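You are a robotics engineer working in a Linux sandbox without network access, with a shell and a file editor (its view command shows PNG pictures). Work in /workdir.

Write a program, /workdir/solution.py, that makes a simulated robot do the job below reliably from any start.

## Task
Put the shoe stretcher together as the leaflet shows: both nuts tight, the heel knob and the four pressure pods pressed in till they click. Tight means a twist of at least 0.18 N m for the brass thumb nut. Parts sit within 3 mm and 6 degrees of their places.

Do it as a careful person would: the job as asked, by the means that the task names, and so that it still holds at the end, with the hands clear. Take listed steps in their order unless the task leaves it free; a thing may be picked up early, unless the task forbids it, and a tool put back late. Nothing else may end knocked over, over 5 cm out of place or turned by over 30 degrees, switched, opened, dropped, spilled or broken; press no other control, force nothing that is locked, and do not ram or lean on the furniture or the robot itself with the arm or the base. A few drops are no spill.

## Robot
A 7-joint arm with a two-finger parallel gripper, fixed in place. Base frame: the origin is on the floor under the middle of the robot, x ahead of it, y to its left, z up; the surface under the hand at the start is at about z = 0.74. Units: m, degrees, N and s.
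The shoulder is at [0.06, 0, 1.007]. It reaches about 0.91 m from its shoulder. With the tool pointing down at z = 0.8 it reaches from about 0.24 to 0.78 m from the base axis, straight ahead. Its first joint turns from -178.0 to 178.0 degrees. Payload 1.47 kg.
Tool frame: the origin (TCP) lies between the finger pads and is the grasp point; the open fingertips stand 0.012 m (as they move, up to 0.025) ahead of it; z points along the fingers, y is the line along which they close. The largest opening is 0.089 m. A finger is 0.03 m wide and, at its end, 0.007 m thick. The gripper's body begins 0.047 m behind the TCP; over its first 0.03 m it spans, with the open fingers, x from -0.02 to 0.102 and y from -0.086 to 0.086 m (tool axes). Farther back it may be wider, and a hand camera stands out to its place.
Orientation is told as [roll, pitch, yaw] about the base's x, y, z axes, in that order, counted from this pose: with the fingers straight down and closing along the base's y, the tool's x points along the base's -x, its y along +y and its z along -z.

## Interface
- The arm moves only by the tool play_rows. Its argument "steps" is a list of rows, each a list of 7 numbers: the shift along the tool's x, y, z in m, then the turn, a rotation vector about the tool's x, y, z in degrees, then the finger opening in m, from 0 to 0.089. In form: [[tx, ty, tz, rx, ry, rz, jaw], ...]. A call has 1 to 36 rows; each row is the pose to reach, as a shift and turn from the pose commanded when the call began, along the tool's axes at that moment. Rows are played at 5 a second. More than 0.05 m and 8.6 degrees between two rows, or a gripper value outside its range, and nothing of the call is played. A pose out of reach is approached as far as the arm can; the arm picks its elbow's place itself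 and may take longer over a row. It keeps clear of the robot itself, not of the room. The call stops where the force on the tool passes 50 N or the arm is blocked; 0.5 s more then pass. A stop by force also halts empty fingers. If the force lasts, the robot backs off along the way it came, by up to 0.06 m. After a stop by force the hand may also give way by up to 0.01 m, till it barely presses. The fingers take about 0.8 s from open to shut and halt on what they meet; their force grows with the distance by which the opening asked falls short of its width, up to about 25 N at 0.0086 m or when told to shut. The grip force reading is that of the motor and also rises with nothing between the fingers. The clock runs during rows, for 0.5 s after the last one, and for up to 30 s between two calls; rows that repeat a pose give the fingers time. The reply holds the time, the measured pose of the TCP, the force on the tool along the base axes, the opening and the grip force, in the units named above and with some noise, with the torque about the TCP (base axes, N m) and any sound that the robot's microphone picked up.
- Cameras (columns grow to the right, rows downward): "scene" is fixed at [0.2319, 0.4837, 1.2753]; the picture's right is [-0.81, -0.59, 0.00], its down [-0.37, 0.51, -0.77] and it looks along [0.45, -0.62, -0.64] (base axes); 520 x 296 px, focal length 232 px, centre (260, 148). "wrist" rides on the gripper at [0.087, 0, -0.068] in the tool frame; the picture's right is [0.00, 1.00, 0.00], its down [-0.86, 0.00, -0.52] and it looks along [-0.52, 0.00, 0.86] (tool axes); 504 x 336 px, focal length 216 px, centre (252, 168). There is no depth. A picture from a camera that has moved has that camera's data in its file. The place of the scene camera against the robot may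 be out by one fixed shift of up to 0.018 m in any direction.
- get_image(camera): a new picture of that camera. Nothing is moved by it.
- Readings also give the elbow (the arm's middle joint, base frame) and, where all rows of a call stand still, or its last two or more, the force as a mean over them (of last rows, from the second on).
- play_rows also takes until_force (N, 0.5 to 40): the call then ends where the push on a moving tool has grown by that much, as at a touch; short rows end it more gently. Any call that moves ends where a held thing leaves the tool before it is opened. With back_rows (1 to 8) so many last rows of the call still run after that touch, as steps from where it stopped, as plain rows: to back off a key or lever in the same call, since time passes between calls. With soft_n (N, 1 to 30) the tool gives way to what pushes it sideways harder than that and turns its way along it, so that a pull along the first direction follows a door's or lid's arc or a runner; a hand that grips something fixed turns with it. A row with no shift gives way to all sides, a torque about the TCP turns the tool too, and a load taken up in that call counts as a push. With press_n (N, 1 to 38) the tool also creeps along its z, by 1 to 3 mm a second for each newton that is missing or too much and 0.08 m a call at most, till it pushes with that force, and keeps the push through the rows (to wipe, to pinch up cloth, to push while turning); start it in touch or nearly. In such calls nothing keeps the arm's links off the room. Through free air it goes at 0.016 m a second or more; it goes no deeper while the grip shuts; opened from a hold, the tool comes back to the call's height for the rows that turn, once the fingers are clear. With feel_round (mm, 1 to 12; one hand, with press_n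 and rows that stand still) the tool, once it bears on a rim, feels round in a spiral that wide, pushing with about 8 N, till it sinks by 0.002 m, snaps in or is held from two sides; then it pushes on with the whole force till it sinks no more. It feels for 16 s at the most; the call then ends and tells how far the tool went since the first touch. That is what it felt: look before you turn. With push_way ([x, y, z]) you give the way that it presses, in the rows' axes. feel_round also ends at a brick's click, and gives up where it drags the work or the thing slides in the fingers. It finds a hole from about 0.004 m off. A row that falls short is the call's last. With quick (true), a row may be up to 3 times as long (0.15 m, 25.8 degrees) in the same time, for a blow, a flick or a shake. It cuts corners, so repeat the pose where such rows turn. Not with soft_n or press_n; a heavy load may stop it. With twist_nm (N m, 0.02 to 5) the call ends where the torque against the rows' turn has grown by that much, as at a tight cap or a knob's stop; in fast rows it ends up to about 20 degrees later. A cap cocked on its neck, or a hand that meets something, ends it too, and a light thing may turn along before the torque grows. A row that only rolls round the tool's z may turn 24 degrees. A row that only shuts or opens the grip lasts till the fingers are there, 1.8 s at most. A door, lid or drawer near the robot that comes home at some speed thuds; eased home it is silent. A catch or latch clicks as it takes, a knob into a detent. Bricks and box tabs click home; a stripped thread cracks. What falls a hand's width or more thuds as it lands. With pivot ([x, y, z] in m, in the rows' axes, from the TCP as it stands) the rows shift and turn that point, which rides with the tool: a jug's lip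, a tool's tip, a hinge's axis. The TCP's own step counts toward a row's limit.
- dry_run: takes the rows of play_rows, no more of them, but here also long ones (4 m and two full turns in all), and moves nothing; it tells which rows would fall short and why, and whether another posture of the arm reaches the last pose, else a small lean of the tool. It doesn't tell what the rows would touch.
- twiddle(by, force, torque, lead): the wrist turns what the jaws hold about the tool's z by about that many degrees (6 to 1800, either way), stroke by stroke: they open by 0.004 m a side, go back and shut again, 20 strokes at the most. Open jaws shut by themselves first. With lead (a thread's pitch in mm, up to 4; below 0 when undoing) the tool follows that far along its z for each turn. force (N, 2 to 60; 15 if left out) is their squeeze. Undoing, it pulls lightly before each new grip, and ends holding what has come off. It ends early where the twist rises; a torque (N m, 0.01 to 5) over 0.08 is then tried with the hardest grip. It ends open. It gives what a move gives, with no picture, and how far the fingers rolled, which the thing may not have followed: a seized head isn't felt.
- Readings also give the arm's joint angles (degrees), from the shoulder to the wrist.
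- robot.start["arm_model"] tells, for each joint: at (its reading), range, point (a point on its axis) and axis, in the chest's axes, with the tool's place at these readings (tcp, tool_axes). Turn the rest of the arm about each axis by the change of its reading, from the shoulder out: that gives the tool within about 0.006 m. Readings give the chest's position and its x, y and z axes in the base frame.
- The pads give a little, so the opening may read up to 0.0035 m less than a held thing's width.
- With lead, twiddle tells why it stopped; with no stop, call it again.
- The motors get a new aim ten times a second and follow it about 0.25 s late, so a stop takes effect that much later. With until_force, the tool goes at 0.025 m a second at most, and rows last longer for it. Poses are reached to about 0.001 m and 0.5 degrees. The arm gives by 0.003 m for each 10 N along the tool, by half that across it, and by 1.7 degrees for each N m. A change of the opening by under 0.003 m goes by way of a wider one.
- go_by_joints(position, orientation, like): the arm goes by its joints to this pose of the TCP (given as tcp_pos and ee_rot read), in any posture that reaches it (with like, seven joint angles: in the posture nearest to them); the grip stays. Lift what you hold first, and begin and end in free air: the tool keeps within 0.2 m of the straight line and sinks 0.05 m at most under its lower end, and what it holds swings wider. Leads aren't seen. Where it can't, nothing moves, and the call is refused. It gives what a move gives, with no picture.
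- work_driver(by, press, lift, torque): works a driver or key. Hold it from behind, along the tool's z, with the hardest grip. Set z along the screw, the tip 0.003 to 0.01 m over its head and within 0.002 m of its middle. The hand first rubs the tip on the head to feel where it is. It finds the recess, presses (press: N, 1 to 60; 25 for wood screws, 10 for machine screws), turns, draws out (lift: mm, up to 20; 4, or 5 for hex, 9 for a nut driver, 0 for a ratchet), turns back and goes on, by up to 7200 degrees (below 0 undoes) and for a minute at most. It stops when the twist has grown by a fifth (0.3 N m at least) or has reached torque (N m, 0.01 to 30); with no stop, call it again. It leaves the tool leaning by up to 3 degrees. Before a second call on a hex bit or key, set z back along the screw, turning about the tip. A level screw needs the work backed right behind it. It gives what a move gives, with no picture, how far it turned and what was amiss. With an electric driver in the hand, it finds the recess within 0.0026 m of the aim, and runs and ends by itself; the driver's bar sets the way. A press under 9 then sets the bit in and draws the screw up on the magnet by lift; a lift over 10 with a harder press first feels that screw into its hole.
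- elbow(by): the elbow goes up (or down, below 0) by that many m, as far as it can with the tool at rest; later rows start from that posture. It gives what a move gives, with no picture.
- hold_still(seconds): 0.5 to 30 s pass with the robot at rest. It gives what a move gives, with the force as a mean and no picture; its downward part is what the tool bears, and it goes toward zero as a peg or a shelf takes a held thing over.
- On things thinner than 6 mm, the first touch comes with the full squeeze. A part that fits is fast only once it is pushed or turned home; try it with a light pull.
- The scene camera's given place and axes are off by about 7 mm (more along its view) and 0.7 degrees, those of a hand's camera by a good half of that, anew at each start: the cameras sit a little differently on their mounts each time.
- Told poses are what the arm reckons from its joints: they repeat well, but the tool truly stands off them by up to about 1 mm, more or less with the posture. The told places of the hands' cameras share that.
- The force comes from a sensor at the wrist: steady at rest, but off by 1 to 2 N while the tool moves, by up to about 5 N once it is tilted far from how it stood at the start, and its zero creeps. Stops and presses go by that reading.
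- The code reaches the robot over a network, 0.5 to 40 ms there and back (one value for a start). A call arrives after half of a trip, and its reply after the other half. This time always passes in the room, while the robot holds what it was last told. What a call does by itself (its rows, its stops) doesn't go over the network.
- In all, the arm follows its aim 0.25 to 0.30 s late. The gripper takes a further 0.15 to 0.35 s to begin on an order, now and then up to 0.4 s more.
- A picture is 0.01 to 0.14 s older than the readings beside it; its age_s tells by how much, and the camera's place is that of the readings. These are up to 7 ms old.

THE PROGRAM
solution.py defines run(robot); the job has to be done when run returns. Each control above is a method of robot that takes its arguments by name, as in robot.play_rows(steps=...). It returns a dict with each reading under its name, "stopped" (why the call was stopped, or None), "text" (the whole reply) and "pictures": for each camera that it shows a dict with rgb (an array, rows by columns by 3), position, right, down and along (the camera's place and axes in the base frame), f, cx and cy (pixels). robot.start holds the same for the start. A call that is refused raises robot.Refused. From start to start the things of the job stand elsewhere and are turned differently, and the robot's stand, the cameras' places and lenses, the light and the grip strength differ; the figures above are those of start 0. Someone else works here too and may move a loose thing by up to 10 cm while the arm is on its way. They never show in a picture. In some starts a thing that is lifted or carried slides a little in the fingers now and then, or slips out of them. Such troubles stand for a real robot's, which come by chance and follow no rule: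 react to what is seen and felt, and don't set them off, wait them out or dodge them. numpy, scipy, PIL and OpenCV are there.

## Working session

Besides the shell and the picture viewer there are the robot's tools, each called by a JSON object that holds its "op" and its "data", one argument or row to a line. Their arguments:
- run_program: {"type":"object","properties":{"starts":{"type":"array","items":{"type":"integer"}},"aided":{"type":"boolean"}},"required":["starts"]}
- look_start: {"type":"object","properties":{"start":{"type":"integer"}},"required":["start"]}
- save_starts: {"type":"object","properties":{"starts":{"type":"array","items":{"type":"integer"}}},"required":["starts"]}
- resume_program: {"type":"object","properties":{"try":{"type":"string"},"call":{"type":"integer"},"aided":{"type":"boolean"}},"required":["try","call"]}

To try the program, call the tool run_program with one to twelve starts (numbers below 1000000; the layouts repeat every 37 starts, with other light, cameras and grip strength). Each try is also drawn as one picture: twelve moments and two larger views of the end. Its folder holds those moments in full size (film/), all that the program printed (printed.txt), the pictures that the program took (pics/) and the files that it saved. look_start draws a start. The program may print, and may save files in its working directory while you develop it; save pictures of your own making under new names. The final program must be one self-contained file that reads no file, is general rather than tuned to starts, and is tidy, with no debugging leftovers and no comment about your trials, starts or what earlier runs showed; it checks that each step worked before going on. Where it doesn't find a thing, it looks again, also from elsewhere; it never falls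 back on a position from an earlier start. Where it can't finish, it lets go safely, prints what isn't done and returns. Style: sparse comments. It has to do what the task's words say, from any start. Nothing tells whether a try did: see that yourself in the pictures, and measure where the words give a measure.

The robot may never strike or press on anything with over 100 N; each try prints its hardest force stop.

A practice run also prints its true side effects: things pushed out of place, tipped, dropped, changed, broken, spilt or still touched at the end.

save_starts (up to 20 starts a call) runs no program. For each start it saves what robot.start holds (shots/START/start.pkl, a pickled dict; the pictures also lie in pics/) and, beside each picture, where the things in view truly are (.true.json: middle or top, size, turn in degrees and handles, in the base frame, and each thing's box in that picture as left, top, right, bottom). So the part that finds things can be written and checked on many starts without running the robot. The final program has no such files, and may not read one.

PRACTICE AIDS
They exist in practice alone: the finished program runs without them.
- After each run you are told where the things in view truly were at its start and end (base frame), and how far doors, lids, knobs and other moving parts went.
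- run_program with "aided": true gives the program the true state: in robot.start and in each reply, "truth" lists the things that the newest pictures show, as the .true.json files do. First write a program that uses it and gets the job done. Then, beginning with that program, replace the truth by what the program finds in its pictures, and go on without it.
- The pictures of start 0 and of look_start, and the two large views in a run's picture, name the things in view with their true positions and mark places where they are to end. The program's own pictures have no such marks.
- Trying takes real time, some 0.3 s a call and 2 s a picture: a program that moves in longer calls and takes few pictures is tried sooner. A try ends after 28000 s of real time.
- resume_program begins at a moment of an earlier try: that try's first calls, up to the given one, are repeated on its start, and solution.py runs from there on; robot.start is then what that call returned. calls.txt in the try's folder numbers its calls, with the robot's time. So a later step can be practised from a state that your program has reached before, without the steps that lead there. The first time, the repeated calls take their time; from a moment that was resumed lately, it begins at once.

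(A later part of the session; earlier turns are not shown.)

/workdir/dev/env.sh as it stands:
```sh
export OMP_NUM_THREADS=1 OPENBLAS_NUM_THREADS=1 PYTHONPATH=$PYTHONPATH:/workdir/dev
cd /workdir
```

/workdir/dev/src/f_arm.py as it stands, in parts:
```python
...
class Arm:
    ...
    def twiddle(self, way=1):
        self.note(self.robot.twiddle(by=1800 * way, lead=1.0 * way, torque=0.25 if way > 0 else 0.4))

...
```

{"op": "run_program", "data": {
  "starts": [57,58,59,60,61,62,63,90,91],
  "aided": true
}}

```text
start 57: the program ran to its end; ended at 1085 s after 499 calls; force stops 0; side effects: none; picture: runs/022_start57/film.png
truly, at the start (base frame, m): stretcher bed middle [0.397, 0.311, 0.776], turned 140.0 degrees; brass wedge middle [0.348, 0.677, 0.753], turned 85.0 degrees; screw spindle middle [0.428, 0.452, 0.76], turned -50.0 degrees; heel block middle [-0.003, 0.592, 0.762], turned -31.0 degrees; hinge link middle [0.661, 0.163, 0.754], turned -69.0 degrees; left toe block middle [0.212, 0.605, 0.758], turned -35.0 degrees; right toe block middle [0.151, 0.451, 0.758], turned -50.0 degrees; brass thumb nut middle [0.74, 0.26, 0.745], turned -83.0 degrees; blue pressure pod middle [0.405, 0.131, 0.75], turned -116.0 degrees; orange pressure pod middle [0.658, 0.303, 0.75], turned 44.0 degrees; brass thumb nut middle [0.686, 0.006, 0.745], turned -142.0 degrees; blue pressure pod middle [0.699, 0.222, 0.75], turned -46.0 degrees; orange pressure pod middle [0.328, 0.202, 0.75], turned 68.0 degrees; heel knob middle [0.622, 0.339, 0.751], turned -138.0 degrees; spindle rest middle [0.426, 0.454, 0.752], turned -50.0 degrees; pod rack middle [0.554, 0.059, 0.747], turned -45.0 degrees
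truly, at the end (base frame, m): stretcher bed middle [0.397, 0.311, 0.776], turned 140.0 degrees; brass wedge middle [0.339, 0.359, 0.768], turned 141.0 degrees; screw spindle middle [0.445, 0.271, 0.773], turned 140.0 degrees; heel block middle [0.476, 0.245, 0.777], turned 141.0 degrees; hinge link middle [0.378, 0.326, 0.794], turned -39.0 degrees; left toe block middle [0.315, 0.342, 0.773], turned 140.0 degrees; right toe block middle [0.352, 0.386, 0.773], turned 140.0 degrees; brass thumb nut middle [0.362, 0.306, 0.803], turned -97.0 degrees; blue pressure pod middle [0.328, 0.335, 0.794], turned -136.0 degrees; orange pressure pod middle [0.328, 0.394, 0.794], turned 20.0 degrees; brass thumb nut middle [0.395, 0.346, 0.803], turned -139.0 degrees; blue pressure pod middle [0.361, 0.374, 0.794], turned -72.0 degrees; orange pressure pod middle [0.303, 0.364, 0.794], turned 131.0 degrees; heel knob middle [0.474, 0.247, 0.804], turned -172.0 degrees; spindle rest middle [0.425, 0.453, 0.752], turned -50.0 degrees; link rest middle [0.661, 0.163, 0.745], turned -69.0 degrees
time 1085.2 pics 138 elbow 1.0639 setbacks 0

start 58: the program ran to its end; ended at 1056 s after 512 calls; force stops 0; side effects: none; picture: runs/022_start58/film.png
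truly, at the start (base frame, m): stretcher bed middle [0.414, 0.039, 0.776], turned -81.0 degrees; brass wedge middle [0.6, 0.393, 0.753], turned -142.0 degrees; screw spindle middle [0.543, 0.037, 0.76], turned -87.0 degrees; heel block middle [0.568, 0.264, 0.762], turned -20.0 degrees; hinge link middle [0.5, -0.338, 0.754], turned -64.0 degrees; left toe block middle [0.449, 0.336, 0.758], turned -105.0 degrees; right toe block middle [0.333, 0.301, 0.758], turned -117.0 degrees; brass thumb nut middle [0.489, -0.191, 0.745], turned 113.0 degrees; orange pressure pod middle [0.264, -0.039, 0.75], turned -88.0 degrees
truly, at the end (base frame, m): stretcher bed middle [0.414, 0.039, 0.776], turned -81.0 degrees; brass wedge middle [0.426, -0.035, 0.768], turned -80.0 degrees; screw spindle middle [0.404, 0.099, 0.773], turned -80.0 degrees; heel block middle [0.397, 0.14, 0.777], turned -81.0 degrees; hinge link middle [0.417, 0.015, 0.794], turned -81.0 degrees; left toe block middle [0.456, -0.038, 0.773], turned -81.0 degrees; right toe block middle [0.399, -0.047, 0.773], turned -80.0 degrees; brass thumb nut middle [0.392, 0.011, 0.803], turned 80.0 degrees; blue pressure pod middle [0.399, -0.032, 0.794], turned 29.0 degrees; orange pressure pod middle [0.412, -0.069, 0.794], turned 53.0 degrees; brass thumb nut middle [0.443, 0.02, 0.803], turned 119.0 degrees; blue pressure pod middle [0.45, -0.024, 0.794], turned -24.0 degrees; orange pressure pod middle [0.45, -0.062, 0.794], turned -84.0 degrees; heel knob middle [0.398, 0.138, 0.804], turned -15.0 degrees; spindle rest middle [0.543, 0.04, 0.752], turned -87.0 degrees
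time 1056.1 pics 144 elbow 1.0292 setbacks 0

start 59: the program ran to its end; ended at 1115 s after 551 calls; force stops 0; side effects: none; picture: runs/022_start59/film.png
truly, at the start (base frame, m): stretcher bed middle [0.437, 0.406, 0.776], turned -44.0 degrees; brass wedge middle [0.361, 0.638, 0.753], turned 132.0 degrees; screw spindle middle [0.539, 0.454, 0.76], turned -45.0 degrees; heel block middle [0.151, 0.767, 0.762], turned 24.0 degrees; hinge link middle [0.65, 0.189, 0.754], turned -79.0 degrees; left toe block middle [0.193, 0.627, 0.758], turned -25.0 degrees; right toe block middle [0.114, 0.521, 0.758], turned -20.0 degrees; brass thumb nut middle [0.748, 0.203, 0.745], turned -1.0 degrees; blue pressure pod middle [0.602, 0.491, 0.75], turned -176.0 degrees; orange pressure pod middle [0.56, 0.233, 0.75], turned -147.0 degrees; brass thumb nut middle [0.532, 0.037, 0.745], turned -168.0 degrees; blue pressure pod middle [0.651, 0.287, 0.75], turned -14.0 degrees; orange pressure pod middle [0.382, 0.209, 0.75], turned -80.0 degrees; heel knob middle [0.764, 0.273, 0.751], turned 86.0 degrees
truly, at the end (base frame, m): stretcher bed middle [0.437, 0.406, 0.776], turned -44.0 degrees; brass wedge middle [0.491, 0.354, 0.768], turned -44.0 degrees; screw spindle middle [0.393, 0.449, 0.773], turned -44.0 degrees; heel block middle [0.364, 0.477, 0.777], turned -44.0 degrees; hinge link middle [0.455, 0.388, 0.794], turned -44.0 degrees; left toe block middle [0.516, 0.369, 0.773], turned -45.0 degrees; right toe block middle [0.476, 0.327, 0.773], turned -45.0 degrees; brass thumb nut middle [0.473, 0.408, 0.803], turned -12.0 degrees; blue pressure pod middle [0.504, 0.377, 0.794], turned 121.0 degrees; brass thumb nut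 middle [0.437, 0.37, 0.803], turned -173.0 degrees; blue pressure pod middle [0.468, 0.34, 0.794], turned -56.0 degrees; heel knob middle [0.365, 0.475, 0.804], turned 88.0 degrees; spindle rest middle [0.536, 0.455, 0.752], turned -45.0 degrees; leaflet middle [0.749, 0.624, 0.873], turned -28.0 degrees
time 1115.1 pics 152 elbow 1.0521 setbacks 0

start 60: the program ran to its end; ended at 1075 s after 500 calls; force stops 0; side effects: none; picture: runs/022_start60/film.png
truly, at the start (base frame, m): stretcher bed middle [0.395, -0.004, 0.776], turned -82.0 degrees; brass wedge middle [0.694, 0.233, 0.753], turned 101.0 degrees; screw spindle middle [0.589, -0.006, 0.76], turned -75.0 degrees; heel block middle [0.557, 0.253, 0.762], turned -136.0 degrees; hinge link middle [0.457, -0.251, 0.754], turned -102.0 degrees; left toe block middle [0.44, 0.293, 0.758], turned -104.0 degrees; right toe block middle [0.304, 0.261, 0.758], turned -67.0 degrees; brass thumb nut middle [0.501, -0.385, 0.745], turned 135.0 degrees; blue pressure pod middle [0.333, -0.261, 0.75], turned 53.0 degrees; orange pressure pod middle [0.415, -0.331, 0.75], turned 102.0 degrees; brass thumb nut middle [0.277, -0.236, 0.745], turned -179.0 degrees; blue pressure pod middle [0.251, -0.372, 0.75], turned 140.0 degrees; orange pressure pod middle [0.491, -0.435, 0.75], turned -5.0 degrees; heel knob middle [0.613, -0.449, 0.751], turned -28.0 degrees; spindle rest middle [0.588, -0.003, 0.752], turned -75.0 degrees; link rest middle [0.457, -0.251, 0.745], turned -102.0 degrees
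truly, at the end (base frame, m): stretcher bed middle [0.395, -0.004, 0.776], turned -82.0 degrees; brass wedge middle [0.406, -0.077, 0.768], turned -82.0 degrees; screw spindle middle [0.386, 0.057, 0.773], turned -81.0 degrees; heel block middle [0.38, 0.098, 0.777], turned -82.0 degrees; hinge link middle [0.398, -0.028, 0.794], turned -82.0 degrees; left toe block middle [0.436, -0.081, 0.773], turned -81.0 degrees; right toe block middle [0.378, -0.09, 0.773], turned -82.0 degrees; brass thumb nut middle [0.373, -0.031, 0.803], turned 141.0 degrees; blue pressure pod middle [0.431, -0.067, 0.794], turned 90.0 degrees; brass thumb nut middle [0.424, -0.023, 0.803], turned -157.0 degrees; blue pressure pod middle [0.379, -0.075, 0.794], turned -126.0 degrees; heel knob middle [0.381, 0.096, 0.804], turned 26.0 degrees; spindle rest middle [0.588, -0.003, 0.752], turned -74.0 degrees
time 1074.9 pics 141 elbow 1.0649 setbacks 0

start 61: the program ran to its end; ended at 1078 s after 531 calls; force stops 0; side effects: none; picture: runs/022_start61/film.png
truly, at the start (base frame, m): stretcher bed middle [0.435, 0.097, 0.776], turned -81.0 degrees; brass wedge middle [0.574, 0.246, 0.753], turned 133.0 degrees; screw spindle middle [0.554, 0.036, 0.76], turned -90.0 degrees; heel block middle [0.608, 0.379, 0.762], turned -25.0 degrees; hinge link middle [0.479, -0.13, 0.754], turned -110.0 degrees; left toe block middle [0.493, 0.386, 0.758], turned -115.0 degrees; right toe block middle [0.312, 0.409, 0.758], turned -80.0 degrees; brass thumb nut middle [0.526, -0.357, 0.745], turned -98.0 degrees; blue pressure pod middle [0.477, -0.236, 0.75], turned 114.0 degrees; orange pressure pod middle [0.466, -0.32, 0.75], turned 162.0 degrees; brass thumb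 nut middle [0.648, 0.03, 0.745], turned 101.0 degrees; blue pressure pod middle [0.407, -0.147, 0.75], turned 36.0 degrees; heel knob middle [0.302, -0.09, 0.751], turned -3.0 degrees; spindle rest middle [0.553, 0.04, 0.752], turned -90.0 degrees; leaflet middle [0.798, 0.111, 0.873], turned -87.0 degrees
truly, at the end (base frame, m): stretcher bed middle [0.435, 0.097, 0.776], turned -81.0 degrees; brass wedge middle [0.447, 0.022, 0.768], turned -81.0 degrees; screw spindle middle [0.426, 0.157, 0.773], turned -81.0 degrees; heel block middle [0.42, 0.197, 0.777], turned -81.0 degrees; hinge link middle [0.439, 0.073, 0.794], turned -81.0 degrees; left toe block middle [0.477, 0.019, 0.773], turned -81.0 degrees; right toe block middle [0.419, 0.011, 0.773], turned -81.0 degrees; brass thumb nut middle [0.413, 0.069, 0.803], turned -73.0 degrees; blue pressure pod middle [0.42, 0.026, 0.794], turned 98.0 degrees; brass thumb nut middle [0.465, 0.077, 0.803], turned 63.0 degrees; blue pressure pod middle [0.472, 0.033, 0.794], turned 12.0 degrees; heel knob middle [0.42, 0.195, 0.804], turned 43.0 degrees; spindle rest middle [0.553, 0.04, 0.752], turned -90.0 degrees; leaflet middle [0.798, 0.111, 0.873], turned -87.0 degrees; link rest middle [0.479, -0.13, 0.745], turned -110.0 degrees
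time 1078.4 pics 149 elbow 1.121 setbacks 1

start 62: the program ran to its end; ended at 1076 s after 513 calls; force stops 0; side effects: none; picture: runs/022_start62/film.png
truly, at the start (base frame, m): stretcher bed middle [0.497, -0.083, 0.776], turned -91.0 degrees; brass wedge middle [0.692, 0.098, 0.753], turned 162.0 degrees; screw spindle middle [0.607, 0.0, 0.76], turned -95.0 degrees; heel block middle [0.621, 0.282, 0.762], turned -29.0 degrees; hinge link middle [0.505, -0.381, 0.754], turned -107.0 degrees; left toe block middle [0.473, 0.321, 0.758], turned -71.0 degrees; right toe block middle [0.368, 0.158, 0.758], turned -93.0 degrees; brass thumb nut middle [0.683, -0.215, 0.745], turned 76.0 degrees; blue pressure pod middle [0.414, -0.527, 0.75], turned -109.0 degrees; orange pressure pod middle [0.353, 0.021, 0.75], turned -170.0 degrees; brass thumb nut middle [0.299, -0.155, 0.745], turned -108.0 degrees; blue pressure pod middle [0.37, -0.193, 0.75], turned 174.0 degrees; orange pressure pod middle [0.574, -0.441, 0.75], turned 52.0 degrees; heel knob middle [0.468, -0.443, 0.751], turned -161.0 degrees; pod rack middle [0.383, -0.35, 0.747], turned -90.0 degrees; spindle rest middle [0.606, 0.004, 0.752], turned -95.0 degrees
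truly, at the end (base frame, m): stretcher bed middle [0.497, -0.083, 0.776], turned -91.0 degrees; brass wedge middle [0.497, -0.158, 0.768], turned -90.0 degrees; screw spindle middle [0.498, -0.021, 0.773], turned -90.0 degrees; heel block middle [0.498, 0.019, 0.777], turned -91.0 degrees; hinge link middle [0.497, -0.107, 0.794], turned -90.0 degrees; left toe block middle [0.526, -0.166, 0.773], turned -90.0 degrees; right toe block middle [0.468, -0.165, 0.773], turned -90.0 degrees; brass thumb nut middle [0.523, -0.107, 0.803], turned 57.0 degrees; blue pressure pod middle [0.471, -0.151, 0.794], turned -105.0 degrees; brass thumb nut middle [0.471, -0.107, 0.803], turned -110.0 degrees; heel knob middle [0.498, 0.017, 0.804], turned -113.0 degrees; spindle rest middle [0.607, 0.004, 0.752], turned -95.0 degrees; leaflet middle [0.867, -0.071, 0.873], turned -87.0 degrees
time 1076.1 pics 139 elbow 1.1131 setbacks 0

start 63: the program ran to its end; ended at 1599 s after 724 calls; force stops 0; side effects: none; picture: runs/022_start63/film.png
truly, at the start (base frame, m): stretcher bed middle [0.424, 0.343, 0.776], turned -48.0 degrees; brass wedge middle [0.22, 0.276, 0.753], turned 137.0 degrees; screw spindle middle [0.572, 0.355, 0.76], turned -40.0 degrees; heel block middle [0.273, 0.643, 0.762], turned 68.0 degrees; hinge link middle [0.77, 0.213, 0.754], turned -79.0 degrees; left toe block middle [0.192, 0.538, 0.758], turned -55.0 degrees; right toe block middle [0.144, 0.457, 0.758], turned -37.0 degrees; brass thumb nut middle [0.717, 0.117, 0.745], turned 71.0 degrees; blue pressure pod middle [0.613, 0.17, 0.75], turned -75.0 degrees; orange pressure pod middle [0.408, 0.149, 0.75], turned 122.0 degrees; brass thumb nut middle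 [0.627, 0.419, 0.745], turned -84.0 degrees; blue pressure pod middle [0.672, 0.078, 0.75], turned 57.0 degrees; orange pressure pod middle [0.311, 0.218, 0.75], turned 33.0 degrees; heel knob middle [0.503, 0.108, 0.751], turned 104.0 degrees; spindle rest middle [0.569, 0.356, 0.752], turned -40.0 degrees; pod rack middle [0.589, 0.024, 0.747], turned -45.0 degrees
truly, at the end (base frame, m): stretcher bed middle [0.423, 0.343, 0.776], turned -48.0 degrees; brass wedge middle [0.473, 0.287, 0.768], turned -49.0 degrees; screw spindle middle [0.382, 0.389, 0.773], turned -48.0 degrees; heel block middle [0.356, 0.42, 0.777], turned -48.0 degrees; hinge link middle [0.44, 0.326, 0.794], turned -48.0 degrees; left toe block middle [0.5, 0.3, 0.773], turned -49.0 degrees; right toe block middle [0.457, 0.263, 0.773], turned -48.0 degrees; brass thumb nut middle [0.717, 0.117, 0.745], turned 71.0 degrees; blue pressure pod middle [0.613, 0.17, 0.75], turned -75.0 degrees; brass thumb nut middle [0.459, 0.342, 0.803], turned -99.0 degrees; blue pressure pod middle [0.672, 0.078, 0.75], turned 57.0 degrees; orange pressure pod middle [0.311, 0.218, 0.75], turned 33.0 degrees; heel knob middle [0.503, 0.108, 0.751], turned 104.0 degrees; spindle rest middle [0.57, 0.357, 0.752], turned -40.0 degrees; leaflet middle [0.705, 0.611, 0.873], turned -37.0 degrees; link rest middle [0.77, 0.214, 0.745], turned -79.0 degrees
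Not done: thumb nut, thumb nut, heel knob, blue pod, blue pod, orange pod, orange pod. It stopped because it is stuck.
time 1599.3 pics 198 elbow 1.0849 setbacks 21

start 90: the program ran to its end; ended at 1159 s after 564 calls; force stops 0; side effects: none; picture: runs/022_start90/film.png
truly, at the start (base frame, m): stretcher bed middle [0.415, -0.124, 0.776], turned 96.0 degrees; brass wedge middle [0.518, 0.112, 0.753], turned 175.0 degrees; screw spindle middle [0.612, -0.075, 0.76], turned -94.0 degrees; heel block middle [0.558, 0.196, 0.762], turned 161.0 degrees; hinge link middle [0.64, -0.424, 0.754], turned -124.0 degrees; left toe block middle [0.481, 0.263, 0.758], turned -92.0 degrees; right toe block middle [0.395, 0.221, 0.758], turned -98.0 degrees; brass thumb nut middle [0.546, -0.544, 0.745], turned 151.0 degrees; blue pressure pod middle [0.44, -0.539, 0.75], turned -63.0 degrees; orange pressure pod middle [0.375, -0.508, 0.75], turned -3.0 degrees; brass thumb nut middle [0.543, -0.199, 0.745], turned -68.0 degrees; blue pressure pod middle [0.65, -0.355, 0.75], turned 133.0 degrees; orange pressure pod middle [0.594, -0.278, 0.75], turned -147.0 degrees; heel knob middle [0.279, -0.435, 0.751], turned -96.0 degrees; pod rack middle [0.383, -0.4, 0.747], turned -90.0 degrees; link rest middle [0.64, -0.424, 0.745], turned -124.0 degrees
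truly, at the end (base frame, m): stretcher bed middle [0.414, -0.124, 0.776], turned 96.0 degrees; brass wedge middle [0.407, -0.049, 0.768], turned 95.0 degrees; screw spindle middle [0.421, -0.185, 0.773], turned 96.0 degrees; heel block middle [0.424, -0.226, 0.777], turned 95.0 degrees; hinge link middle [0.412, -0.101, 0.794], turned -85.0 degrees; left toe block middle [0.378, -0.045, 0.773], turned 95.0 degrees; right toe block middle [0.435, -0.04, 0.773], turned 96.0 degrees; brass thumb nut middle [0.438, -0.098, 0.803], turned 136.0 degrees; blue pressure pod middle [0.433, -0.054, 0.794], turned -60.0 degrees; orange pressure pod middle [0.423, -0.017, 0.794], turned 10.0 degrees; brass thumb nut middle [0.386, -0.103, 0.803], turned -83.0 degrees; blue pressure pod middle [0.383, -0.059, 0.794], turned -61.0 degrees; orange pressure pod middle [0.385, -0.021, 0.794], turned -171.0 degrees; heel knob middle [0.424, -0.224, 0.804], turned -76.0 degrees; spindle rest middle [0.613, -0.072, 0.752], turned -94.0 degrees; pod rack middle [0.383, -0.4, 0.747], turned -90.0 degrees
time 1159.1 pics 157 elbow 1.065 setbacks 1

start 91: the program ran to its end; ended at 1021 s after 491 calls; force stops 0; side effects: none; picture: runs/022_start91/film.png
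truly, at the start (base frame, m): stretcher bed middle [0.459, -0.088, 0.776], turned -77.0 degrees; brass wedge middle [0.293, 0.24, 0.753], turned -105.0 degrees; screw spindle middle [0.599, 0.011, 0.76], turned -93.0 degrees; heel block middle [0.744, 0.291, 0.762], turned 162.0 degrees; hinge link middle [0.607, -0.292, 0.754], turned -93.0 degrees; left toe block middle [0.501, 0.252, 0.758], turned -82.0 degrees; right toe block middle [0.4, 0.293, 0.758], turned -81.0 degrees; brass thumb nut middle [0.708, -0.136, 0.745], turned -39.0 degrees; blue pressure pod middle [0.393, -0.501, 0.75], turned 42.0 degrees; orange pressure pod middle [0.54, -0.325, 0.75], turned 67.0 degrees; brass thumb nut middle [0.315, -0.192, 0.745], turned -71.0 degrees; blue pressure pod middle [0.632, -0.408, 0.75], turned 111.0 degrees; orange pressure pod middle [0.303, -0.382, 0.75], turned -177.0 degrees; heel knob middle [0.56, -0.371, 0.751], turned 164.0 degrees; pod rack middle [0.383, -0.35, 0.747], turned -90.0 degrees; link rest middle [0.607, -0.292, 0.745], turned -93.0 degrees
truly, at the end (base frame, m): stretcher bed middle [0.459, -0.088, 0.776], turned -77.0 degrees; brass wedge middle [0.475, -0.161, 0.768], turned -77.0 degrees; screw spindle middle [0.445, -0.028, 0.773], turned -77.0 degrees; heel block middle [0.437, 0.012, 0.777], turned -77.0 degrees; hinge link middle [0.464, -0.11, 0.794], turned -77.0 degrees; left toe block middle [0.505, -0.162, 0.773], turned -78.0 degrees; right toe block middle [0.448, -0.174, 0.773], turned -78.0 degrees; brass thumb nut middle [0.439, -0.117, 0.803], turned -58.0 degrees; blue pressure pod middle [0.448, -0.16, 0.794], turned 51.0 degrees; brass thumb nut middle [0.489, -0.106, 0.803], turned -82.0 degrees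; heel knob middle [0.437, 0.01, 0.804], turned 175.0 degrees; spindle rest middle [0.599, 0.014, 0.752], turned -93.0 degrees; link rest middle [0.607, -0.292, 0.745], turned -93.0 degrees
time 1020.7 pics 138 elbow 1.078 setbacks 0
```

```bash
cd /workdir; for s in 57 58 59 60 61 62 63 90 91; do echo "$s snaps $(grep -c snap runs/022_start$s/log.txt) torque $(grep -c 'torque asked' runs/022_start$s/log.txt) slips $(grep -c 'left the tool' runs/022_start$s/log.txt) $(grep '!!' runs/022_start$s/log.txt | head -1| sed 's/  */ /g' | cut -c1-100)"; done; awk '/======== thumb nut/{f=1} f&&n<62{print;n++}' runs/022_start63/log.txt | sed 's/  */ /g' | grep -v 'track_bed -> True' | cut -c1-210
```

```text
57 snaps 5 torque 2 slips 0 
58 snaps 5 torque 2 slips 0 
59 snaps 5 torque 2 slips 0 
60 snaps 5 torque 2 slips 0 
61 snaps 5 torque 2 slips 1  573.1 c269 #80 !! pick Setback it slipped out of the fingers
62 snaps 5 torque 2 slips 0 
63 snaps 0 torque 1 slips 1  942.2 c363 #103 !! tighten UpsideDown its thread does not take
90 snaps 5 torque 2 slips 0  844.9 c344 #96 !! pick Setback it is no longer where it was
91 snaps 5 torque 2 slips 0 
 490.4 c310 #93 bring ======== thumb nut
 496.8 c316 #96 inspect -> [627. 418. 5.] 170 thumb nut [628. 419. 5.] t0 q0.86 
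 496.8 c316 #96 find -> [627.6 418.8 5.4] yaw 3.1 tilt 0.0 q0.86 TRUE d[-0.6 0.2 -0.4] yaw -84.0 tilt 0 
 496.8 c316 #96 plan -> w26 (0, 0)>(0, 0) at [-0. -0. 22.] g39,39 SEAT 
 509.3 c325 #98 pick -> gap 26.1 off [ 0.5 0.3 -0.4] [ 0.2 0.3 -0.5] 
 513.7 c328 #99 measure_hold -> True q0.74 TRUE d[-0.7 -0. -0.1] yaw -75.0 tilt 0 
 520.1 c333 #99 ~ [458.9 342.4 91.3] g26.1 stopped in row 8: touch 
 520.1 c333 #99 release at [24. 26.5 64.3] yaw 90.1 tilt 0.0 F[ 1.1 0.6 -1.1]
 526.8 c339 #101 misfit -> [0.2 5.1] TRUE d[0.1 0.2 0.5] yaw -75.0 tilt 0 
 526.8 c339 #101 tighten 
 598.1 c345 #101 ~ [459. 341.8 87.4] g39.6 {'fingers rolled': 1090.0, 'strokes': 7}
 659.9 c346 #101 ~ [459.2 342.1 84.9] g38.3 {'fingers rolled': 900.0, 'strokes': 6}
 728.0 c347 #101 ~ [459.1 341.7 83.4] g39.3 {'fingers rolled': 900.0, 'strokes': 6}
 791.7 c348 #101 ~ [459.1 341.7 83.4] g39.6 {'fingers rolled': 536.0, 'strokes': 7}
 798.5 c354 #103 misfit -> [ 0.3 -0.6] TRUE d[ 0.3 -0.2 0.2] yaw -101.0 tilt 0 
 798.5 c354 #103 tighten 
 876.0 c360 #103 ~ [458.5 342.6 85.2] g38.9 {'fingers rolled': 970.0, 'strokes': 6}
 938.9 c361 #103 ~ [459.6 341.8 84.8] g39.6 {'fingers rolled': 691.0, 'strokes': 6}
 942.2 c363 #103 !! tighten UpsideDown its thread does not take
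 942.2 c363 #103 recover 
 948.6 c370 #106 inspect -> [459. 342. 63.] 170 thumb nut [459. 342. 63.] t0 q0.63 [5.7s]
 948.6 c370 #106 find -> [458.6 342.2 62.8] yaw -1.1 tilt 0.0 q0.63 TRUE d[ 0.4 -0.2 0.2] yaw -102.0 tilt 0 [5.7s]
 948.6 c370 #106 plan -> w26 (-30, 0)>(60, 0) at [-4. -0. 23.3] g39,39 regrasp [230. 470. 13.1] yaw 120.0 tilt 90.0 
 968.4 c379 #108 ~ [469.7 352.3 81.6] g26.1 stopped in row 2: touch 
 969.3 c380 #108 release at [23.4 24.1 68.5] yaw -87.6 tilt 179.8 F[-0.4 -2.4 3. ]
 972.4 c382 #108 !! pick Setback it is stuck
 972.4 c382 #108 recover 
 978.9 c389 #111 inspect -> [457. 341. 63.] 170 thumb nut [459. 342. 63.] t0 q0.65 [5.5s]
 978.9 c389 #111 find -> [459. 341.8 62.6] yaw 0.9 tilt 0.0 q0.65 TRUE d[0. 0.2 0.4] yaw -102.0 tilt 0 [5.5s]
 978.9 c389 #111 plan -> w26 (-30, 0)>(60, 0) at [-4. -0. 23.3] g39,39 regrasp [230. 470. 13.1] yaw 120.0 tilt 90.0 
 996.4 c398 #113 ~ [458.7 357.2 80.4] g25.1 stopped in row 3: touch 
 997.3 c399 #113 release at [22.9 24.7 68. ] yaw -40.6 tilt 179.7 F[-0.2 0.2 -0.2]
1000.4 c401 #113 !! pick Setback it is stuck
1000.4 c401 #113 recover 
1006.9 c408 #116 inspect -> [457. 342. 63.] 170 thumb nut [459. 342. 62.] t0 q0.63 [5.4s]
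1006.9 c408 #116 find -> [459.1 341.9 62.5] yaw 1.5 tilt 0.0 q0.63 TRUE d[-0.1 0.1 0.5] yaw -102.0 tilt 0 [5.4s]
1006.9 c408 #116 plan -> w26 (-25, 0)>(65, 0) at [-4. -0. 23.3] g39,39 regrasp [230. 470. 13.1] yaw 120.0 tilt 90.0 
1025.5 c417 #118 ~ [472.6 342.2 81.8] g25.1 stopped in row 2: touch 
1026.4 c418 #118 release at [22.7 25.9 67.8] yaw -129.4 tilt 179.5 F[-2.6 -1.4 1. ]
1029.5 c420 #118 !! pick Setback it is stuck
1029.5 c420 #118 recover 
1035.9 c427 #121 inspect -> [458. 343. 62.] 170 thumb nut [459. 342. 63.] t0 q0.63 [6.7s]
1035.9 c427 #121 find -> [458.6 341.8 62.5] yaw 0.9 tilt 0.0 q0.63 TRUE d[0.4 0.2 0.5] yaw -102.0 tilt 0 [6.7s]
1035.9 c427 #121 plan -> w26 (-25, 0)>(65, 0) at [-4. -0. 24.8] g39,39 regrasp [230. 470. 13.1] yaw 120.0 tilt 90.0 
1054.3 c436 #123 ~ [471.2 335.1 84.4] g25.1 stopped in row 3: touch 
1055.3 c437 #123 release at [23.2 25.5 68.3] yaw -160.5 tilt 179.7 F[-1.1 0.1 2.9]
1058.4 c439 #123 !! pick Setback it is stuck
1058.4 c439 #123 recover 
1064.6 c446 #126 inspect -> [458. 342. 63.] 170 thumb nut [459. 342. 63.] t0 q0.61 [6.0s]
1064.6 c446 #126 find -> [458.5 342.1 62.5] yaw 0.8 tilt 0.0 q0.61 TRUE d[ 0.5 -0.1 0.5] yaw -102.0 tilt 0 [6.0s]
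1064.6 c446 #126 plan -> w26 (-25, 0)>(65, 0) at [-4. -0. 24.8] g39,39 regrasp [230. 470. 13.1] yaw 120.0 tilt 90.0 
1085.2 c455 #128 ~ [450.9 355.4 84.2] g25.1 stopped in row 3: touch 
1086.2 c456 #128 release at [24.4 24.9 68.2] yaw -10.8 tilt 179.2 F[-0.7 1.6 2.2]
1089.5 c458 #128 !! pick Setback it is stuck
```

```bash
cd /workdir; . dev/env.sh; python - <<'E'
import glob,re
for r in sorted(glob.glob('runs/01[5-9]_*')+glob.glob('runs/02*')):
    try: L=open(r+'/log.txt').read().split('\n')
    except: continue
    out=[]
    for l in L:
        if ' tighten ' in l and '!!' not in l: out.append('|')
        m=re.search(r"rolled': (-?\d+).0, 'strokes': (\d+)",l)
        if m: out.append(m.group(1)+'/'+m.group(2)+('T' if 'torque asked' in l else '?' if re.search(r'g\d+\.\d [a-z]',l) else ''))
    if out: print(r[5:8],r[14:],' '.join(out)[:140])
E
grep 'torque asked' runs/022_start63/log.txt | cut -c1-200; sed -n '343,350p' runs/022_start63/calls.txt | cut -c1-300
```

```text
015 1 | 1050/7 900/6 197/4T | 1020/7 900/6 316/6T
015 13 | 1030/7 900/6 233/4T | 1050/7 900/6 233/4T
015 16 | 1090/7 900/6 133/3T | 1030/7 900/6 233/4T
015 18 | 1070/7 900/6 182/4T | 1050/7 900/6 231/4T
015 19 | 1050/7 900/6 206/4T | 1060/7 900/6 205/5T
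015 5 | 1070/7 900/6 241/4T | 1060/7 930/6 247/8T
015 6 | 1040/7 900/6 233/4T | 1010/7 900/6 259/5T
015 7 | 1080/7 900/6 182/4T | 1050/7 890/6 232/4T
015 9 | 1060/7 900/6 267/4T | 1090/7 900/6 733/8 31/2T
017 14 | 1040/7 720/7 385/5T | 1060/7 900/6 205/4T
017 17 | 1050/7 900/6 206/4T | 1040/7 900/6 231/4T
017 37 | 1040/7 900/6 232/4T | 1060/7 900/6 900/6 900/6 900/6 900/6 | 900/6 900/6 900/6 900/6 900/6 900/6 | 900/6 900/6 900/6 900/6 900/6 900/6 | 9
017 39 | 1060/7 900/6 207/4T | 1030/7 900/6 233/4T
018 42 | 1090/7 900/6 360/8 444/7T | 1040/7 900/6 493/7T
018 43 | 1040/7 900/6 207/4T | 1100/7 900/6
018 46 | 901/6 900/6 | 930/6 900/6 309/4T | 1100/7 900/6 | 1100/7 900/6 182/4T
018 50 | 1040/7 900/6 206/4T | 1020/7 900/6 478/7 403/5T
018 52 | 1020/7 900/6 231/4T | 1060/7 900/6 | 1050/7 900/6 231/4T
019 53 | 1090/7 900/6 420/7 329/10 | 231/4T | 1000/7 900/6 483/8T
019 54 | 1050/7 900/6 216/4T | 1070/7 890/6 192/4T
019 55 | 1070/7 900/6 207/4T | 1050/7 900/6 232/4T
019 56 | 1050/7 900/6 206/4T | 1020/7 900/6 257/4T
019 74 | 1050/7 890/6 233/4T | 1050/7 900/6 208/4T
019 75 | 1020/7 890/6 258/4T | 1020/7 900/6 233/4T
019 76 | 1050/7 900/6 223/4T | 1010/7 900/6 258/4T
019 77 | 1090/7 900/6 183/4T | 1030/7 900/6 258/4T
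019 78 | 1050/7 900/6 206/4T | 1040/7 900/6 232/4T
020 82 | 1050/7 900/6 231/4T | 1020/7 900/6 257/4T
020 84 | 1100/7 900/6 183/4T | 1120/7 900/6 133/3T
020 85 | 1100/7 900/6 408/8 182/5T | 1060/7 900/6 900/7 206/4T
021 20 | 1030/7 900/6 539/8 409/7T | 1010/7 900/6 258/5T
021 21 | 1040/7 900/6 232/4T | 1010/7 900/6 373/8T
021 22 | 1060/7 900/6 479/7 2/5? | 10/2T | 1040/7 940/6 481/7T
021 25 | 1090/7 900/6 183/4T | 1040/7 900/6 233/4T
021 26 | 1090/7 900/6 183/5T | 1030/7 900/6 518/8 515/8 | 38/2T
022 57 | 1030/7 900/6 231/4T | 1030/7 900/6 231/4T
022 58 | 1040/7 900/6 207/4T | 1020/7 900/6 233/4T
022 59 | 1060/7 900/6 207/4T | 1060/7 900/6 206/4T
022 60 | 1050/7 900/6 206/4T | 1080/7 900/6 435/7T
022 61 | 1080/7 900/6 183/4T | 1020/7 900/6 258/4T
022 62 | 1090/7 880/6 207/4T | 1050/7 900/6 207/4T
022 63 | 1090/7 900/6 900/6 536/7 | 970/6 691/6 -588/10 -1/2T
022 90 | 1090/7 900/6 158/3T | 1030/7 900/6 232/4T
022 91 | 1040/7 900/6 233/4T | 1050/7 900/6 232/4T
1591.8 c719 #198      ~ [459.6 343.2  79.3] g38.9 the twist at the wrist rose to the torque asked for {'fingers rolled': -1.0, 'strokes': 2}
343 533.3 s play_rows
344 534.2 s play_rows
345 598.1 s twiddle
346 659.9 s twiddle
347 728.0 s twiddle
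348 791.7 s twiddle
349 793.4 s play_rows
350 795.0 s play_rows
```

```bash
cd /workdir; cat > solution.py <<'E'
import numpy as np
def run(robot):
    def show(tag, r):
        print(tag, 't', r['time'], 'z', r['tcp_pos'][2], 'yaw', r['ee_rot'][2], 'F', r['force'], 'M', r['moment'], 'g', r['finger_gap'], r['gripper_force'], (r['stopped'] or '')[:50])
    show('start', robot.start); print(robot.start['text'][:600])
    z = [0] * 6
    r = robot.play_rows(steps=[[0,0,0,0,0,-20*k,.038] for k in range(1,7)] + [[0,0,0,0,0,-120,.038]]*2); show('back', r)
    r = robot.play_rows(steps=[z + [0]] * 3); show('grip', r)
    for k in range(9):
        r = robot.play_rows(steps=[[0,0,0,0,0,4*j,0] for j in range(1,6)]); show('turn', r)
    r = robot.hold_still(seconds=1); show('still', r)
    r = robot.play_rows(steps=[z + [.038]] * 3); show('open', r)
    r = robot.play_rows(steps=[[0,0,0,0,0,-20*k,.038] for k in range(1,7)] + [[0,0,0,0,0,-120,.038]]*2); show('back', r)
    for nm in (.15,.2,.23,.26):
        r = robot.play_rows(steps=[z + [0]] * 3); show('grip', r)
        r = robot.play_rows(steps=[[0,0,0,0,0,1*j,0] for j in range(1,25)], twist_nm=nm); show(f'tw{nm}', r)
        r = robot.play_rows(steps=[z + [.038]] * 3)
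E
```

```text
(no output)
```

{"op": "resume_program", "data": {
  "try": "022_start63",
  "call": 346
}}

```text
start 63: the program ran to its end; ended at 723 s after 26 calls; force stops 0; side effects: none; picture: runs/023_start63/film.png
truly, at the start (base frame, m): stretcher bed middle [0.424, 0.343, 0.776], turned -48.0 degrees; brass wedge middle [0.22, 0.276, 0.753], turned 137.0 degrees; screw spindle middle [0.572, 0.355, 0.76], turned -40.0 degrees; heel block middle [0.273, 0.643, 0.762], turned 68.0 degrees; hinge link middle [0.77, 0.213, 0.754], turned -79.0 degrees; left toe block middle [0.192, 0.538, 0.758], turned -55.0 degrees; right toe block middle [0.144, 0.457, 0.758], turned -37.0 degrees; brass thumb nut middle [0.717, 0.117, 0.745], turned 71.0 degrees; blue pressure pod middle [0.613, 0.17, 0.75], turned -75.0 degrees; orange pressure pod middle [0.408, 0.149, 0.75], turned 122.0 degrees; brass thumb nut middle [0.627, 0.419, 0.745], turned -84.0 degrees; blue pressure pod middle [0.672, 0.078, 0.75], turned 57.0 degrees; orange pressure pod middle [0.311, 0.218, 0.75], turned 33.0 degrees; heel knob middle [0.503, 0.108, 0.751], turned 104.0 degrees; spindle rest middle [0.569, 0.356, 0.752], turned -40.0 degrees; pod rack middle [0.589, 0.024, 0.747], turned -45.0 degrees
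truly, at the end (base frame, m): stretcher bed middle [0.423, 0.343, 0.776], turned -48.0 degrees; brass wedge middle [0.473, 0.287, 0.768], turned -49.0 degrees; screw spindle middle [0.382, 0.389, 0.773], turned -48.0 degrees; heel block middle [0.355, 0.42, 0.777], turned -48.0 degrees; hinge link middle [0.439, 0.326, 0.794], turned -48.0 degrees; left toe block middle [0.5, 0.3, 0.773], turned -49.0 degrees; right toe block middle [0.457, 0.263, 0.773], turned -48.0 degrees; blue pressure pod middle [0.613, 0.17, 0.75], turned -75.0 degrees; brass thumb nut middle [0.459, 0.342, 0.803], turned -87.0 degrees; spindle rest middle [0.57, 0.357, 0.752], turned -40.0 degrees; link rest middle [0.77, 0.214, 0.745], turned -79.0 degrees; pod rack middle [0.589, 0.024, 0.747], turned -45.0 degrees; leaflet middle [0.705, 0.611, 0.873], turned -37.0 degrees
yaw 30.2 F [-0.2, 0.2, 0.3] M [-0.04, -0.04, -0.05] g 0.0383 0.0 
time: 659.9
tcp_pos: [0.4593, 0.3419, 0.8247]
ee_rot: [0.5, -0.7, 30.2]
force: [-0.2, 0.2, 0.3]
mean force: [-0.15, 0.15, 0.43]
moment: [-0.04, -0.04, -0.05]
finger_gap: 0.0383
gripper_force: 0.0
joint angles: [74.7, 25.4, -36.7, 114.5, 21.5, 45.9, 175.4]
elbow: [0.1331, 0.15, 1.2539]
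chest position: [-0.0, 0.0, 1.0071]
chest axes: [[1.0, 0.0, 0.0], [0.0, 1.0, 0.0], [0.0, 0.0, 1.0]]
fingers rolled: 900.0
strokes: 6
back t 662.1 z 0.8242 yaw 150.4 F [-0.4, -0.1, 0.4] M [0.01, -0.06, -0.05] g 0.0383 0.1 
grip t 663.6 z 0.8242 yaw 150.3 F [-1.7, -2.0, 1.0] M [-0.08, 0.03, -0.05] g 0.0251 20.5 
turn t 665.2 z 0.8242 yaw 130.4 F [-2.8, -0.7, 0.3] M [-0.02, -0.06, -0.02] g 0.0251 20.9 
turn t 666.8 z 0.8241 yaw 110.5 F [-2.9, -0.7, 0.4] M [-0.07, -0.1, -0.04] g 0.0251 20.5 
turn t 668.3 z 0.8241 yaw 90.4 F [-3.0, -1.1, 0.4] M [-0.02, -0.05, -0.03] g 0.0251 21.3 
turn t 669.9 z 0.824 yaw 70.4 F [-2.9, -0.7, 0.6] M [-0.1, -0.08, -0.03] g 0.0251 21.1 
turn t 671.5 z 0.824 yaw 50.3 F [-2.4, -1.2, 0.3] M [-0.02, -0.03, -0.02] g 0.0251 21.4 
turn t 673.1 z 0.824 yaw 30.4 F [-3.0, -1.1, 0.4] M [-0.04, -0.05, -0.02] g 0.0251 21.0 
turn t 674.6 z 0.8242 yaw 10.4 F [-2.1, -1.4, 0.2] M [0.0, 0.05, -0.04] g 0.0251 20.7 
turn t 676.0 z 0.8256 yaw 0.2 F [-0.8, -4.9, 0.2] M [-0.05, -0.04, -0.08] g 0.0251 20.3 
turn t 676.7 z 0.8256 yaw 0.2 F [-0.6, -4.8, 0.2] M [-0.06, -0.01, -0.08] g 0.0251 20.8 
still t 678.2 z 0.8256 yaw 0.3 F [-0.6, -4.8, 0.4] M [-0.08, -0.02, -0.06] g 0.0251 21.3 
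open t 680.9 z 0.8256 yaw 0.3 F [-0.3, 0.1, 0.3] M [-0.02, -0.06, -0.05] g 0.0376 0.0 
back t 683.0 z 0.8244 yaw 120.0 F [-0.2, 0.3, 0.6] M [-0.04, -0.03, -0.05] g 0.0376 0.2 
grip t 684.8 z 0.8244 yaw 120.0 F [-1.3, -0.5, 0.5] M [-0.05, -0.01, -0.05] g 0.0251 20.9 
tw0.15 t 690.1 z 0.8244 yaw 96.2 F [-0.9, 2.7, 0.2] M [-0.03, -0.04, 0.04] g 0.0251 21.1 
grip t 693.4 z 0.8244 yaw 96.1 F [-0.8, 0.1, 0.4] M [-0.04, -0.06, -0.05] g 0.0251 20.7 
tw0.2 t 701.9 z 0.8242 yaw 75.7 F [-0.2, 0.3, 0.5] M [-0.06, -0.1, -0.04] g 0.0257 20.7 stopped in row 22: the torque grew by the amount a
grip t 705.0 z 0.8243 yaw 75.8 F [-0.6, 0.1, 0.4] M [-0.07, -0.15, -0.01] g 0.0251 20.3 
tw0.23 t 711.2 z 0.8242 yaw 52.0 F [-0.4, 0.3, 0.4] M [-0.06, -0.08, -0.06] g 0.0257 21.0 
grip t 714.5 z 0.8243 yaw 52.0 F [-0.7, 0.1, 0.3] M [-0.05, -0.07, -0.07] g 0.0257 21.3 
tw0.26 t 721.1 z 0.8242 yaw 28.0 F [3.0, -1.5, 0.3] M [-0.11, -0.14, 0.01] g 0.0261 20.9
```

```bash
cd /workdir; . dev/env.sh; python - <<'E'
import glob,re
for r in sorted(glob.glob('runs/01[5-9]_*')+glob.glob('runs/02[02]*')):
    try: L=open(r+'/log.txt').read().split('\n')
    except: continue
    out=[]; y=None; pend=None; n=0
    for l in L:
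        if ' tighten ' in l and '!!' not in l: pend=y; n=0
        m=re.search(r"rolled': (-?\d+).0",l)
        if m: n+=int(m.group(1))
        m=re.search(r"misfit.* yaw (\S+)",l)
        if m:
            y=float(m.group(1))
            if pend is not None: out.append(f'{(y-pend+180)%360-180:.0f}({n})'); pend=None
    if out: print(r[14:],' '.join(out)[:60],end=' | ')
E
cat > solution.py <<'E'
import numpy as np
def run(robot):
    def show(tag, r):
        t = robot.get_image(camera='wrist')['truth']
        y = [x['yaw'] for x in t if 'nut' in x['name'] and x.get('centre', [0,0,0])[2] > .79]
        print(tag, 'z', r['tcp_pos'][2], 'yaw', r['ee_rot'][2], 'Mz', r['moment'][2], 'g', r['finger_gap'], r.get('fingers rolled',''), r.get('strokes',''), (r['stopped'] or '')[:36], y)
    z = [0] * 6
    show('start', robot.start)
    for nm in (.1,.14,.18,.2,.22,.25):
        r = robot.twiddle(by=360, torque=nm); show(f'tw{nm}', r)
    for nm in (.18,.2,.22,.25):
        r = robot.twiddle(by=200, torque=nm, force=60); show(f'hard{nm}', r)
E
```

```text
1 -17(2147) -20(2236) | 13 -19(2163) -21(2183) | 16 -16(2123) -20(2163) | 18 -17(2152) -21(2181) | 19 -15(2156) -19(2165) | 5 -19(2211) -19(2237) | 6 -17(2173) -18(2169) | 7 -15(2162) -19(2172) | 9 -60(2227) -18(2754) | 14 -17(2145) -20(2165) | 17 -16(2156) -17(2171) | 37 -18(2172) -168(5560) 1(5400) -1(5400) 1(5400) -1(5400) 2(540 | 39 -18(2167) -21(2163) | 42 -19(2794) -14(2433) | 43 -19(2147) 30(2000) | 46 7(1801) -18(2139) -45(2000) -20(2182) | 50 -15(2146) -19(2801) | 52 -18(2151) -65(1960) -32(2181) | 53 -16(2739) 0(231) -16(2383) | 54 -17(2166) -17(2152) | 55 -17(2177) -21(2182) | 56 -17(2156) -20(2177) | 74 -18(2173) -19(2158) | 75 -19(2168) -20(2153) | 76 -19(2173) -24(2168) | 77 -18(2173) -21(2188) | 78 -16(2156) -19(2172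) | 82 -18(2181) -20(2177) | 84 -17(2183) -19(2153) | 85 -15(2590) -20(3066) | 57 -18(2161) -22(2161) | 58 -19(2147) -20(2153) | 59 -16(2167) -20(2166) | 60 -18(2156) -13(2415) | 61 -19(2163) -21(2178) | 62 -20(2177) -22(2157) | 63 -26(3426) | 90 -13(2148) -19(2162) | 91 -23(2173) -21(2182) | 
```

{"op": "resume_program", "data": {
  "try": "022_start63",
  "call": 346,
  "aided": true
}}

```text
start 63: the program ran to its end; ended at 870 s after 21 calls; force stops 0; side effects: none; picture: runs/024_start63/film.png
truly, at the start (base frame, m): stretcher bed middle [0.424, 0.343, 0.776], turned -48.0 degrees; brass wedge middle [0.22, 0.276, 0.753], turned 137.0 degrees; screw spindle middle [0.572, 0.355, 0.76], turned -40.0 degrees; heel block middle [0.273, 0.643, 0.762], turned 68.0 degrees; hinge link middle [0.77, 0.213, 0.754], turned -79.0 degrees; left toe block middle [0.192, 0.538, 0.758], turned -55.0 degrees; right toe block middle [0.144, 0.457, 0.758], turned -37.0 degrees; brass thumb nut middle [0.717, 0.117, 0.745], turned 71.0 degrees; blue pressure pod middle [0.613, 0.17, 0.75], turned -75.0 degrees; orange pressure pod middle [0.408, 0.149, 0.75], turned 122.0 degrees; brass thumb nut middle [0.627, 0.419, 0.745], turned -84.0 degrees; blue pressure pod middle [0.672, 0.078, 0.75], turned 57.0 degrees; orange pressure pod middle [0.311, 0.218, 0.75], turned 33.0 degrees; heel knob middle [0.503, 0.108, 0.751], turned 104.0 degrees; spindle rest middle [0.569, 0.356, 0.752], turned -40.0 degrees; pod rack middle [0.589, 0.024, 0.747], turned -45.0 degrees
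truly, at the end (base frame, m): stretcher bed middle [0.424, 0.343, 0.776], turned -48.0 degrees; brass wedge middle [0.473, 0.287, 0.768], turned -49.0 degrees; screw spindle middle [0.382, 0.389, 0.773], turned -48.0 degrees; heel block middle [0.356, 0.42, 0.777], turned -48.0 degrees; hinge link middle [0.439, 0.326, 0.794], turned -48.0 degrees; left toe block middle [0.5, 0.3, 0.773], turned -49.0 degrees; right toe block middle [0.457, 0.263, 0.773], turned -48.0 degrees; brass thumb nut middle [0.459, 0.342, 0.803], turned -90.0 degrees; spindle rest middle [0.57, 0.357, 0.752], turned -40.0 degrees; link rest middle [0.77, 0.214, 0.745], turned -79.0 degrees; pod rack middle [0.589, 0.024, 0.747], turned -45.0 degrees; leaflet middle [0.705, 0.611, 0.873], turned -37.0 degrees
start z 0.8247 yaw 30.2 Mz -0.05 g 0.0383 900.0 6  [106.0]
tw0.1 z 0.8239 yaw 91.4 Mz -0.05 g 0.0383 133.0 3 the twist at the wrist rose to the t [-73.0]
tw0.14 z 0.824 yaw 86.7 Mz -0.05 g 0.0383 1.0 2 the twist at the wrist rose to the t [-79.0]
tw0.18 z 0.824 yaw 80.6 Mz -0.05 g 0.0383 1.0 2 the twist at the wrist rose to the t [-85.0]
tw0.2 z 0.8239 yaw 75.8 Mz -0.05 g 0.0383 1.0 2 the twist at the wrist rose to the t [-87.0]
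tw0.22 z 0.8243 yaw -131.7 Mz -0.05 g 0.0383 77.0 3 the twist at the wrist rose to the t [-85.0]
tw0.25 z 0.8243 yaw 105.4 Mz -0.05 g 0.0383 360.0 5  [-89.0]
hard0.18 z 0.8241 yaw 103.0 Mz -0.06 g 0.0389 1.0 2 the twist at the wrist rose to the t [-89.0]
hard0.2 z 0.8239 yaw 83.5 Mz -0.05 g 0.0389 200.0 2  [-90.0]
hard0.22 z 0.8239 yaw 72.4 Mz -0.06 g 0.0396 10.0 2 the twist at the wrist rose to the t [-90.0]
hard0.25 z 0.8238 yaw 113.0 Mz -0.05 g 0.0389 200.0 4  [-90.0]
```

```bash
cd /workdir; cat > dev/x_nut.py <<'E'
import numpy as np
def run(robot):
    S = {'r': robot.start}; out = open('log.txt', 'w')
    def yaw():
        t = robot.get_image(camera='wrist')['truth']
        return [x['yaw'] for x in t if ('nut' in x['name'] and x.get('centre', [0,0,0])[2] > .79) or 'bed' in x['name']]
    def play(rows, **k): S['r'] = r = robot.play_rows(steps=rows, **k); return r
    def show(tag, r):
        print(tag, 'Mz', r['moment'][2], 'g', r['finger_gap'], r['gripper_force'], r.get('fingers rolled',''), r.get('strokes',''), (r['stopped'] or '')[:28], r.get('heard', ''), yaw(), file=out, flush=True)
    z = [0] * 6
    def stroke(speed, total, nm):
        back = -S['r']['joint angles'][6]; n = int(abs(back) / 20) + 1
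        if back < -40: play([[0,0,0,0,0,back*k/n,.038] for k in range(1,n+1)] + [[0,0,0,0,0,back,.038]]*2)
        g = play([z + [0]] * 3)['finger_gap']
        r = play([[0,0,0,0,0,speed*j,0] for j in range(1,total//speed+1)], twist_nm=nm); show(f'{speed}/{total}/{nm} g0 {g}', r)
        play([z + [.038]] * 3)
    show('start', robot.start)
    S['r'] = r = robot.twiddle(by=720, torque=.12, lead=1); show('tw', r)
    for a in PLAN: stroke(*a)
PLAN = [(1,36,.15),(1,36,.2),(1,36,.25),(1,36,.25),(3,90,.25),(3,90,.25),(6,90,.25),(6,90,.25),(12,96,.25),(12,96,.25),(24,96,.25),(24,96,.25),(1,36,.2),(1,36,.2),(2,36,.2),(2,36,.22),(2,60,.25)]
E
cp dev/x_nut.py solution.py
```

```text
(no output)
```

{"op": "resume_program", "data": {
  "try": "022_start63",
  "call": 346,
  "aided": true
}}

```text
start 63: the program ran to its end; ended at 865 s after 83 calls; force stops 0; side effects: none; picture: runs/025_start63/film.png
truly, at the start (base frame, m): stretcher bed middle [0.424, 0.343, 0.776], turned -48.0 degrees; brass wedge middle [0.22, 0.276, 0.753], turned 137.0 degrees; screw spindle middle [0.572, 0.355, 0.76], turned -40.0 degrees; heel block middle [0.273, 0.643, 0.762], turned 68.0 degrees; hinge link middle [0.77, 0.213, 0.754], turned -79.0 degrees; left toe block middle [0.192, 0.538, 0.758], turned -55.0 degrees; right toe block middle [0.144, 0.457, 0.758], turned -37.0 degrees; brass thumb nut middle [0.717, 0.117, 0.745], turned 71.0 degrees; blue pressure pod middle [0.613, 0.17, 0.75], turned -75.0 degrees; orange pressure pod middle [0.408, 0.149, 0.75], turned 122.0 degrees; brass thumb nut middle [0.627, 0.419, 0.745], turned -84.0 degrees; blue pressure pod middle [0.672, 0.078, 0.75], turned 57.0 degrees; orange pressure pod middle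 [0.311, 0.218, 0.75], turned 33.0 degrees; heel knob middle [0.503, 0.108, 0.751], turned 104.0 degrees; spindle rest middle [0.569, 0.356, 0.752], turned -40.0 degrees; pod rack middle [0.589, 0.024, 0.747], turned -45.0 degrees
truly, at the end (base frame, m): stretcher bed middle [0.423, 0.343, 0.776], turned -48.0 degrees; brass wedge middle [0.473, 0.287, 0.768], turned -49.0 degrees; screw spindle middle [0.382, 0.389, 0.773], turned -48.0 degrees; heel block middle [0.356, 0.42, 0.777], turned -48.0 degrees; hinge link middle [0.439, 0.326, 0.794], turned -48.0 degrees; left toe block middle [0.5, 0.3, 0.773], turned -49.0 degrees; right toe block middle [0.457, 0.263, 0.773], turned -48.0 degrees; brass thumb nut middle [0.459, 0.342, 0.803], turned -95.0 degrees; orange pressure pod middle [0.311, 0.218, 0.75], turned 33.0 degrees; spindle rest middle [0.57, 0.357, 0.752], turned -40.0 degrees; link rest middle [0.77, 0.214, 0.745], turned -79.0 degrees; pod rack middle [0.589, 0.024, 0.747], turned -45.0 degrees; leaflet middle [0.705, 0.611, 0.873], turned -37.0 degrees
```

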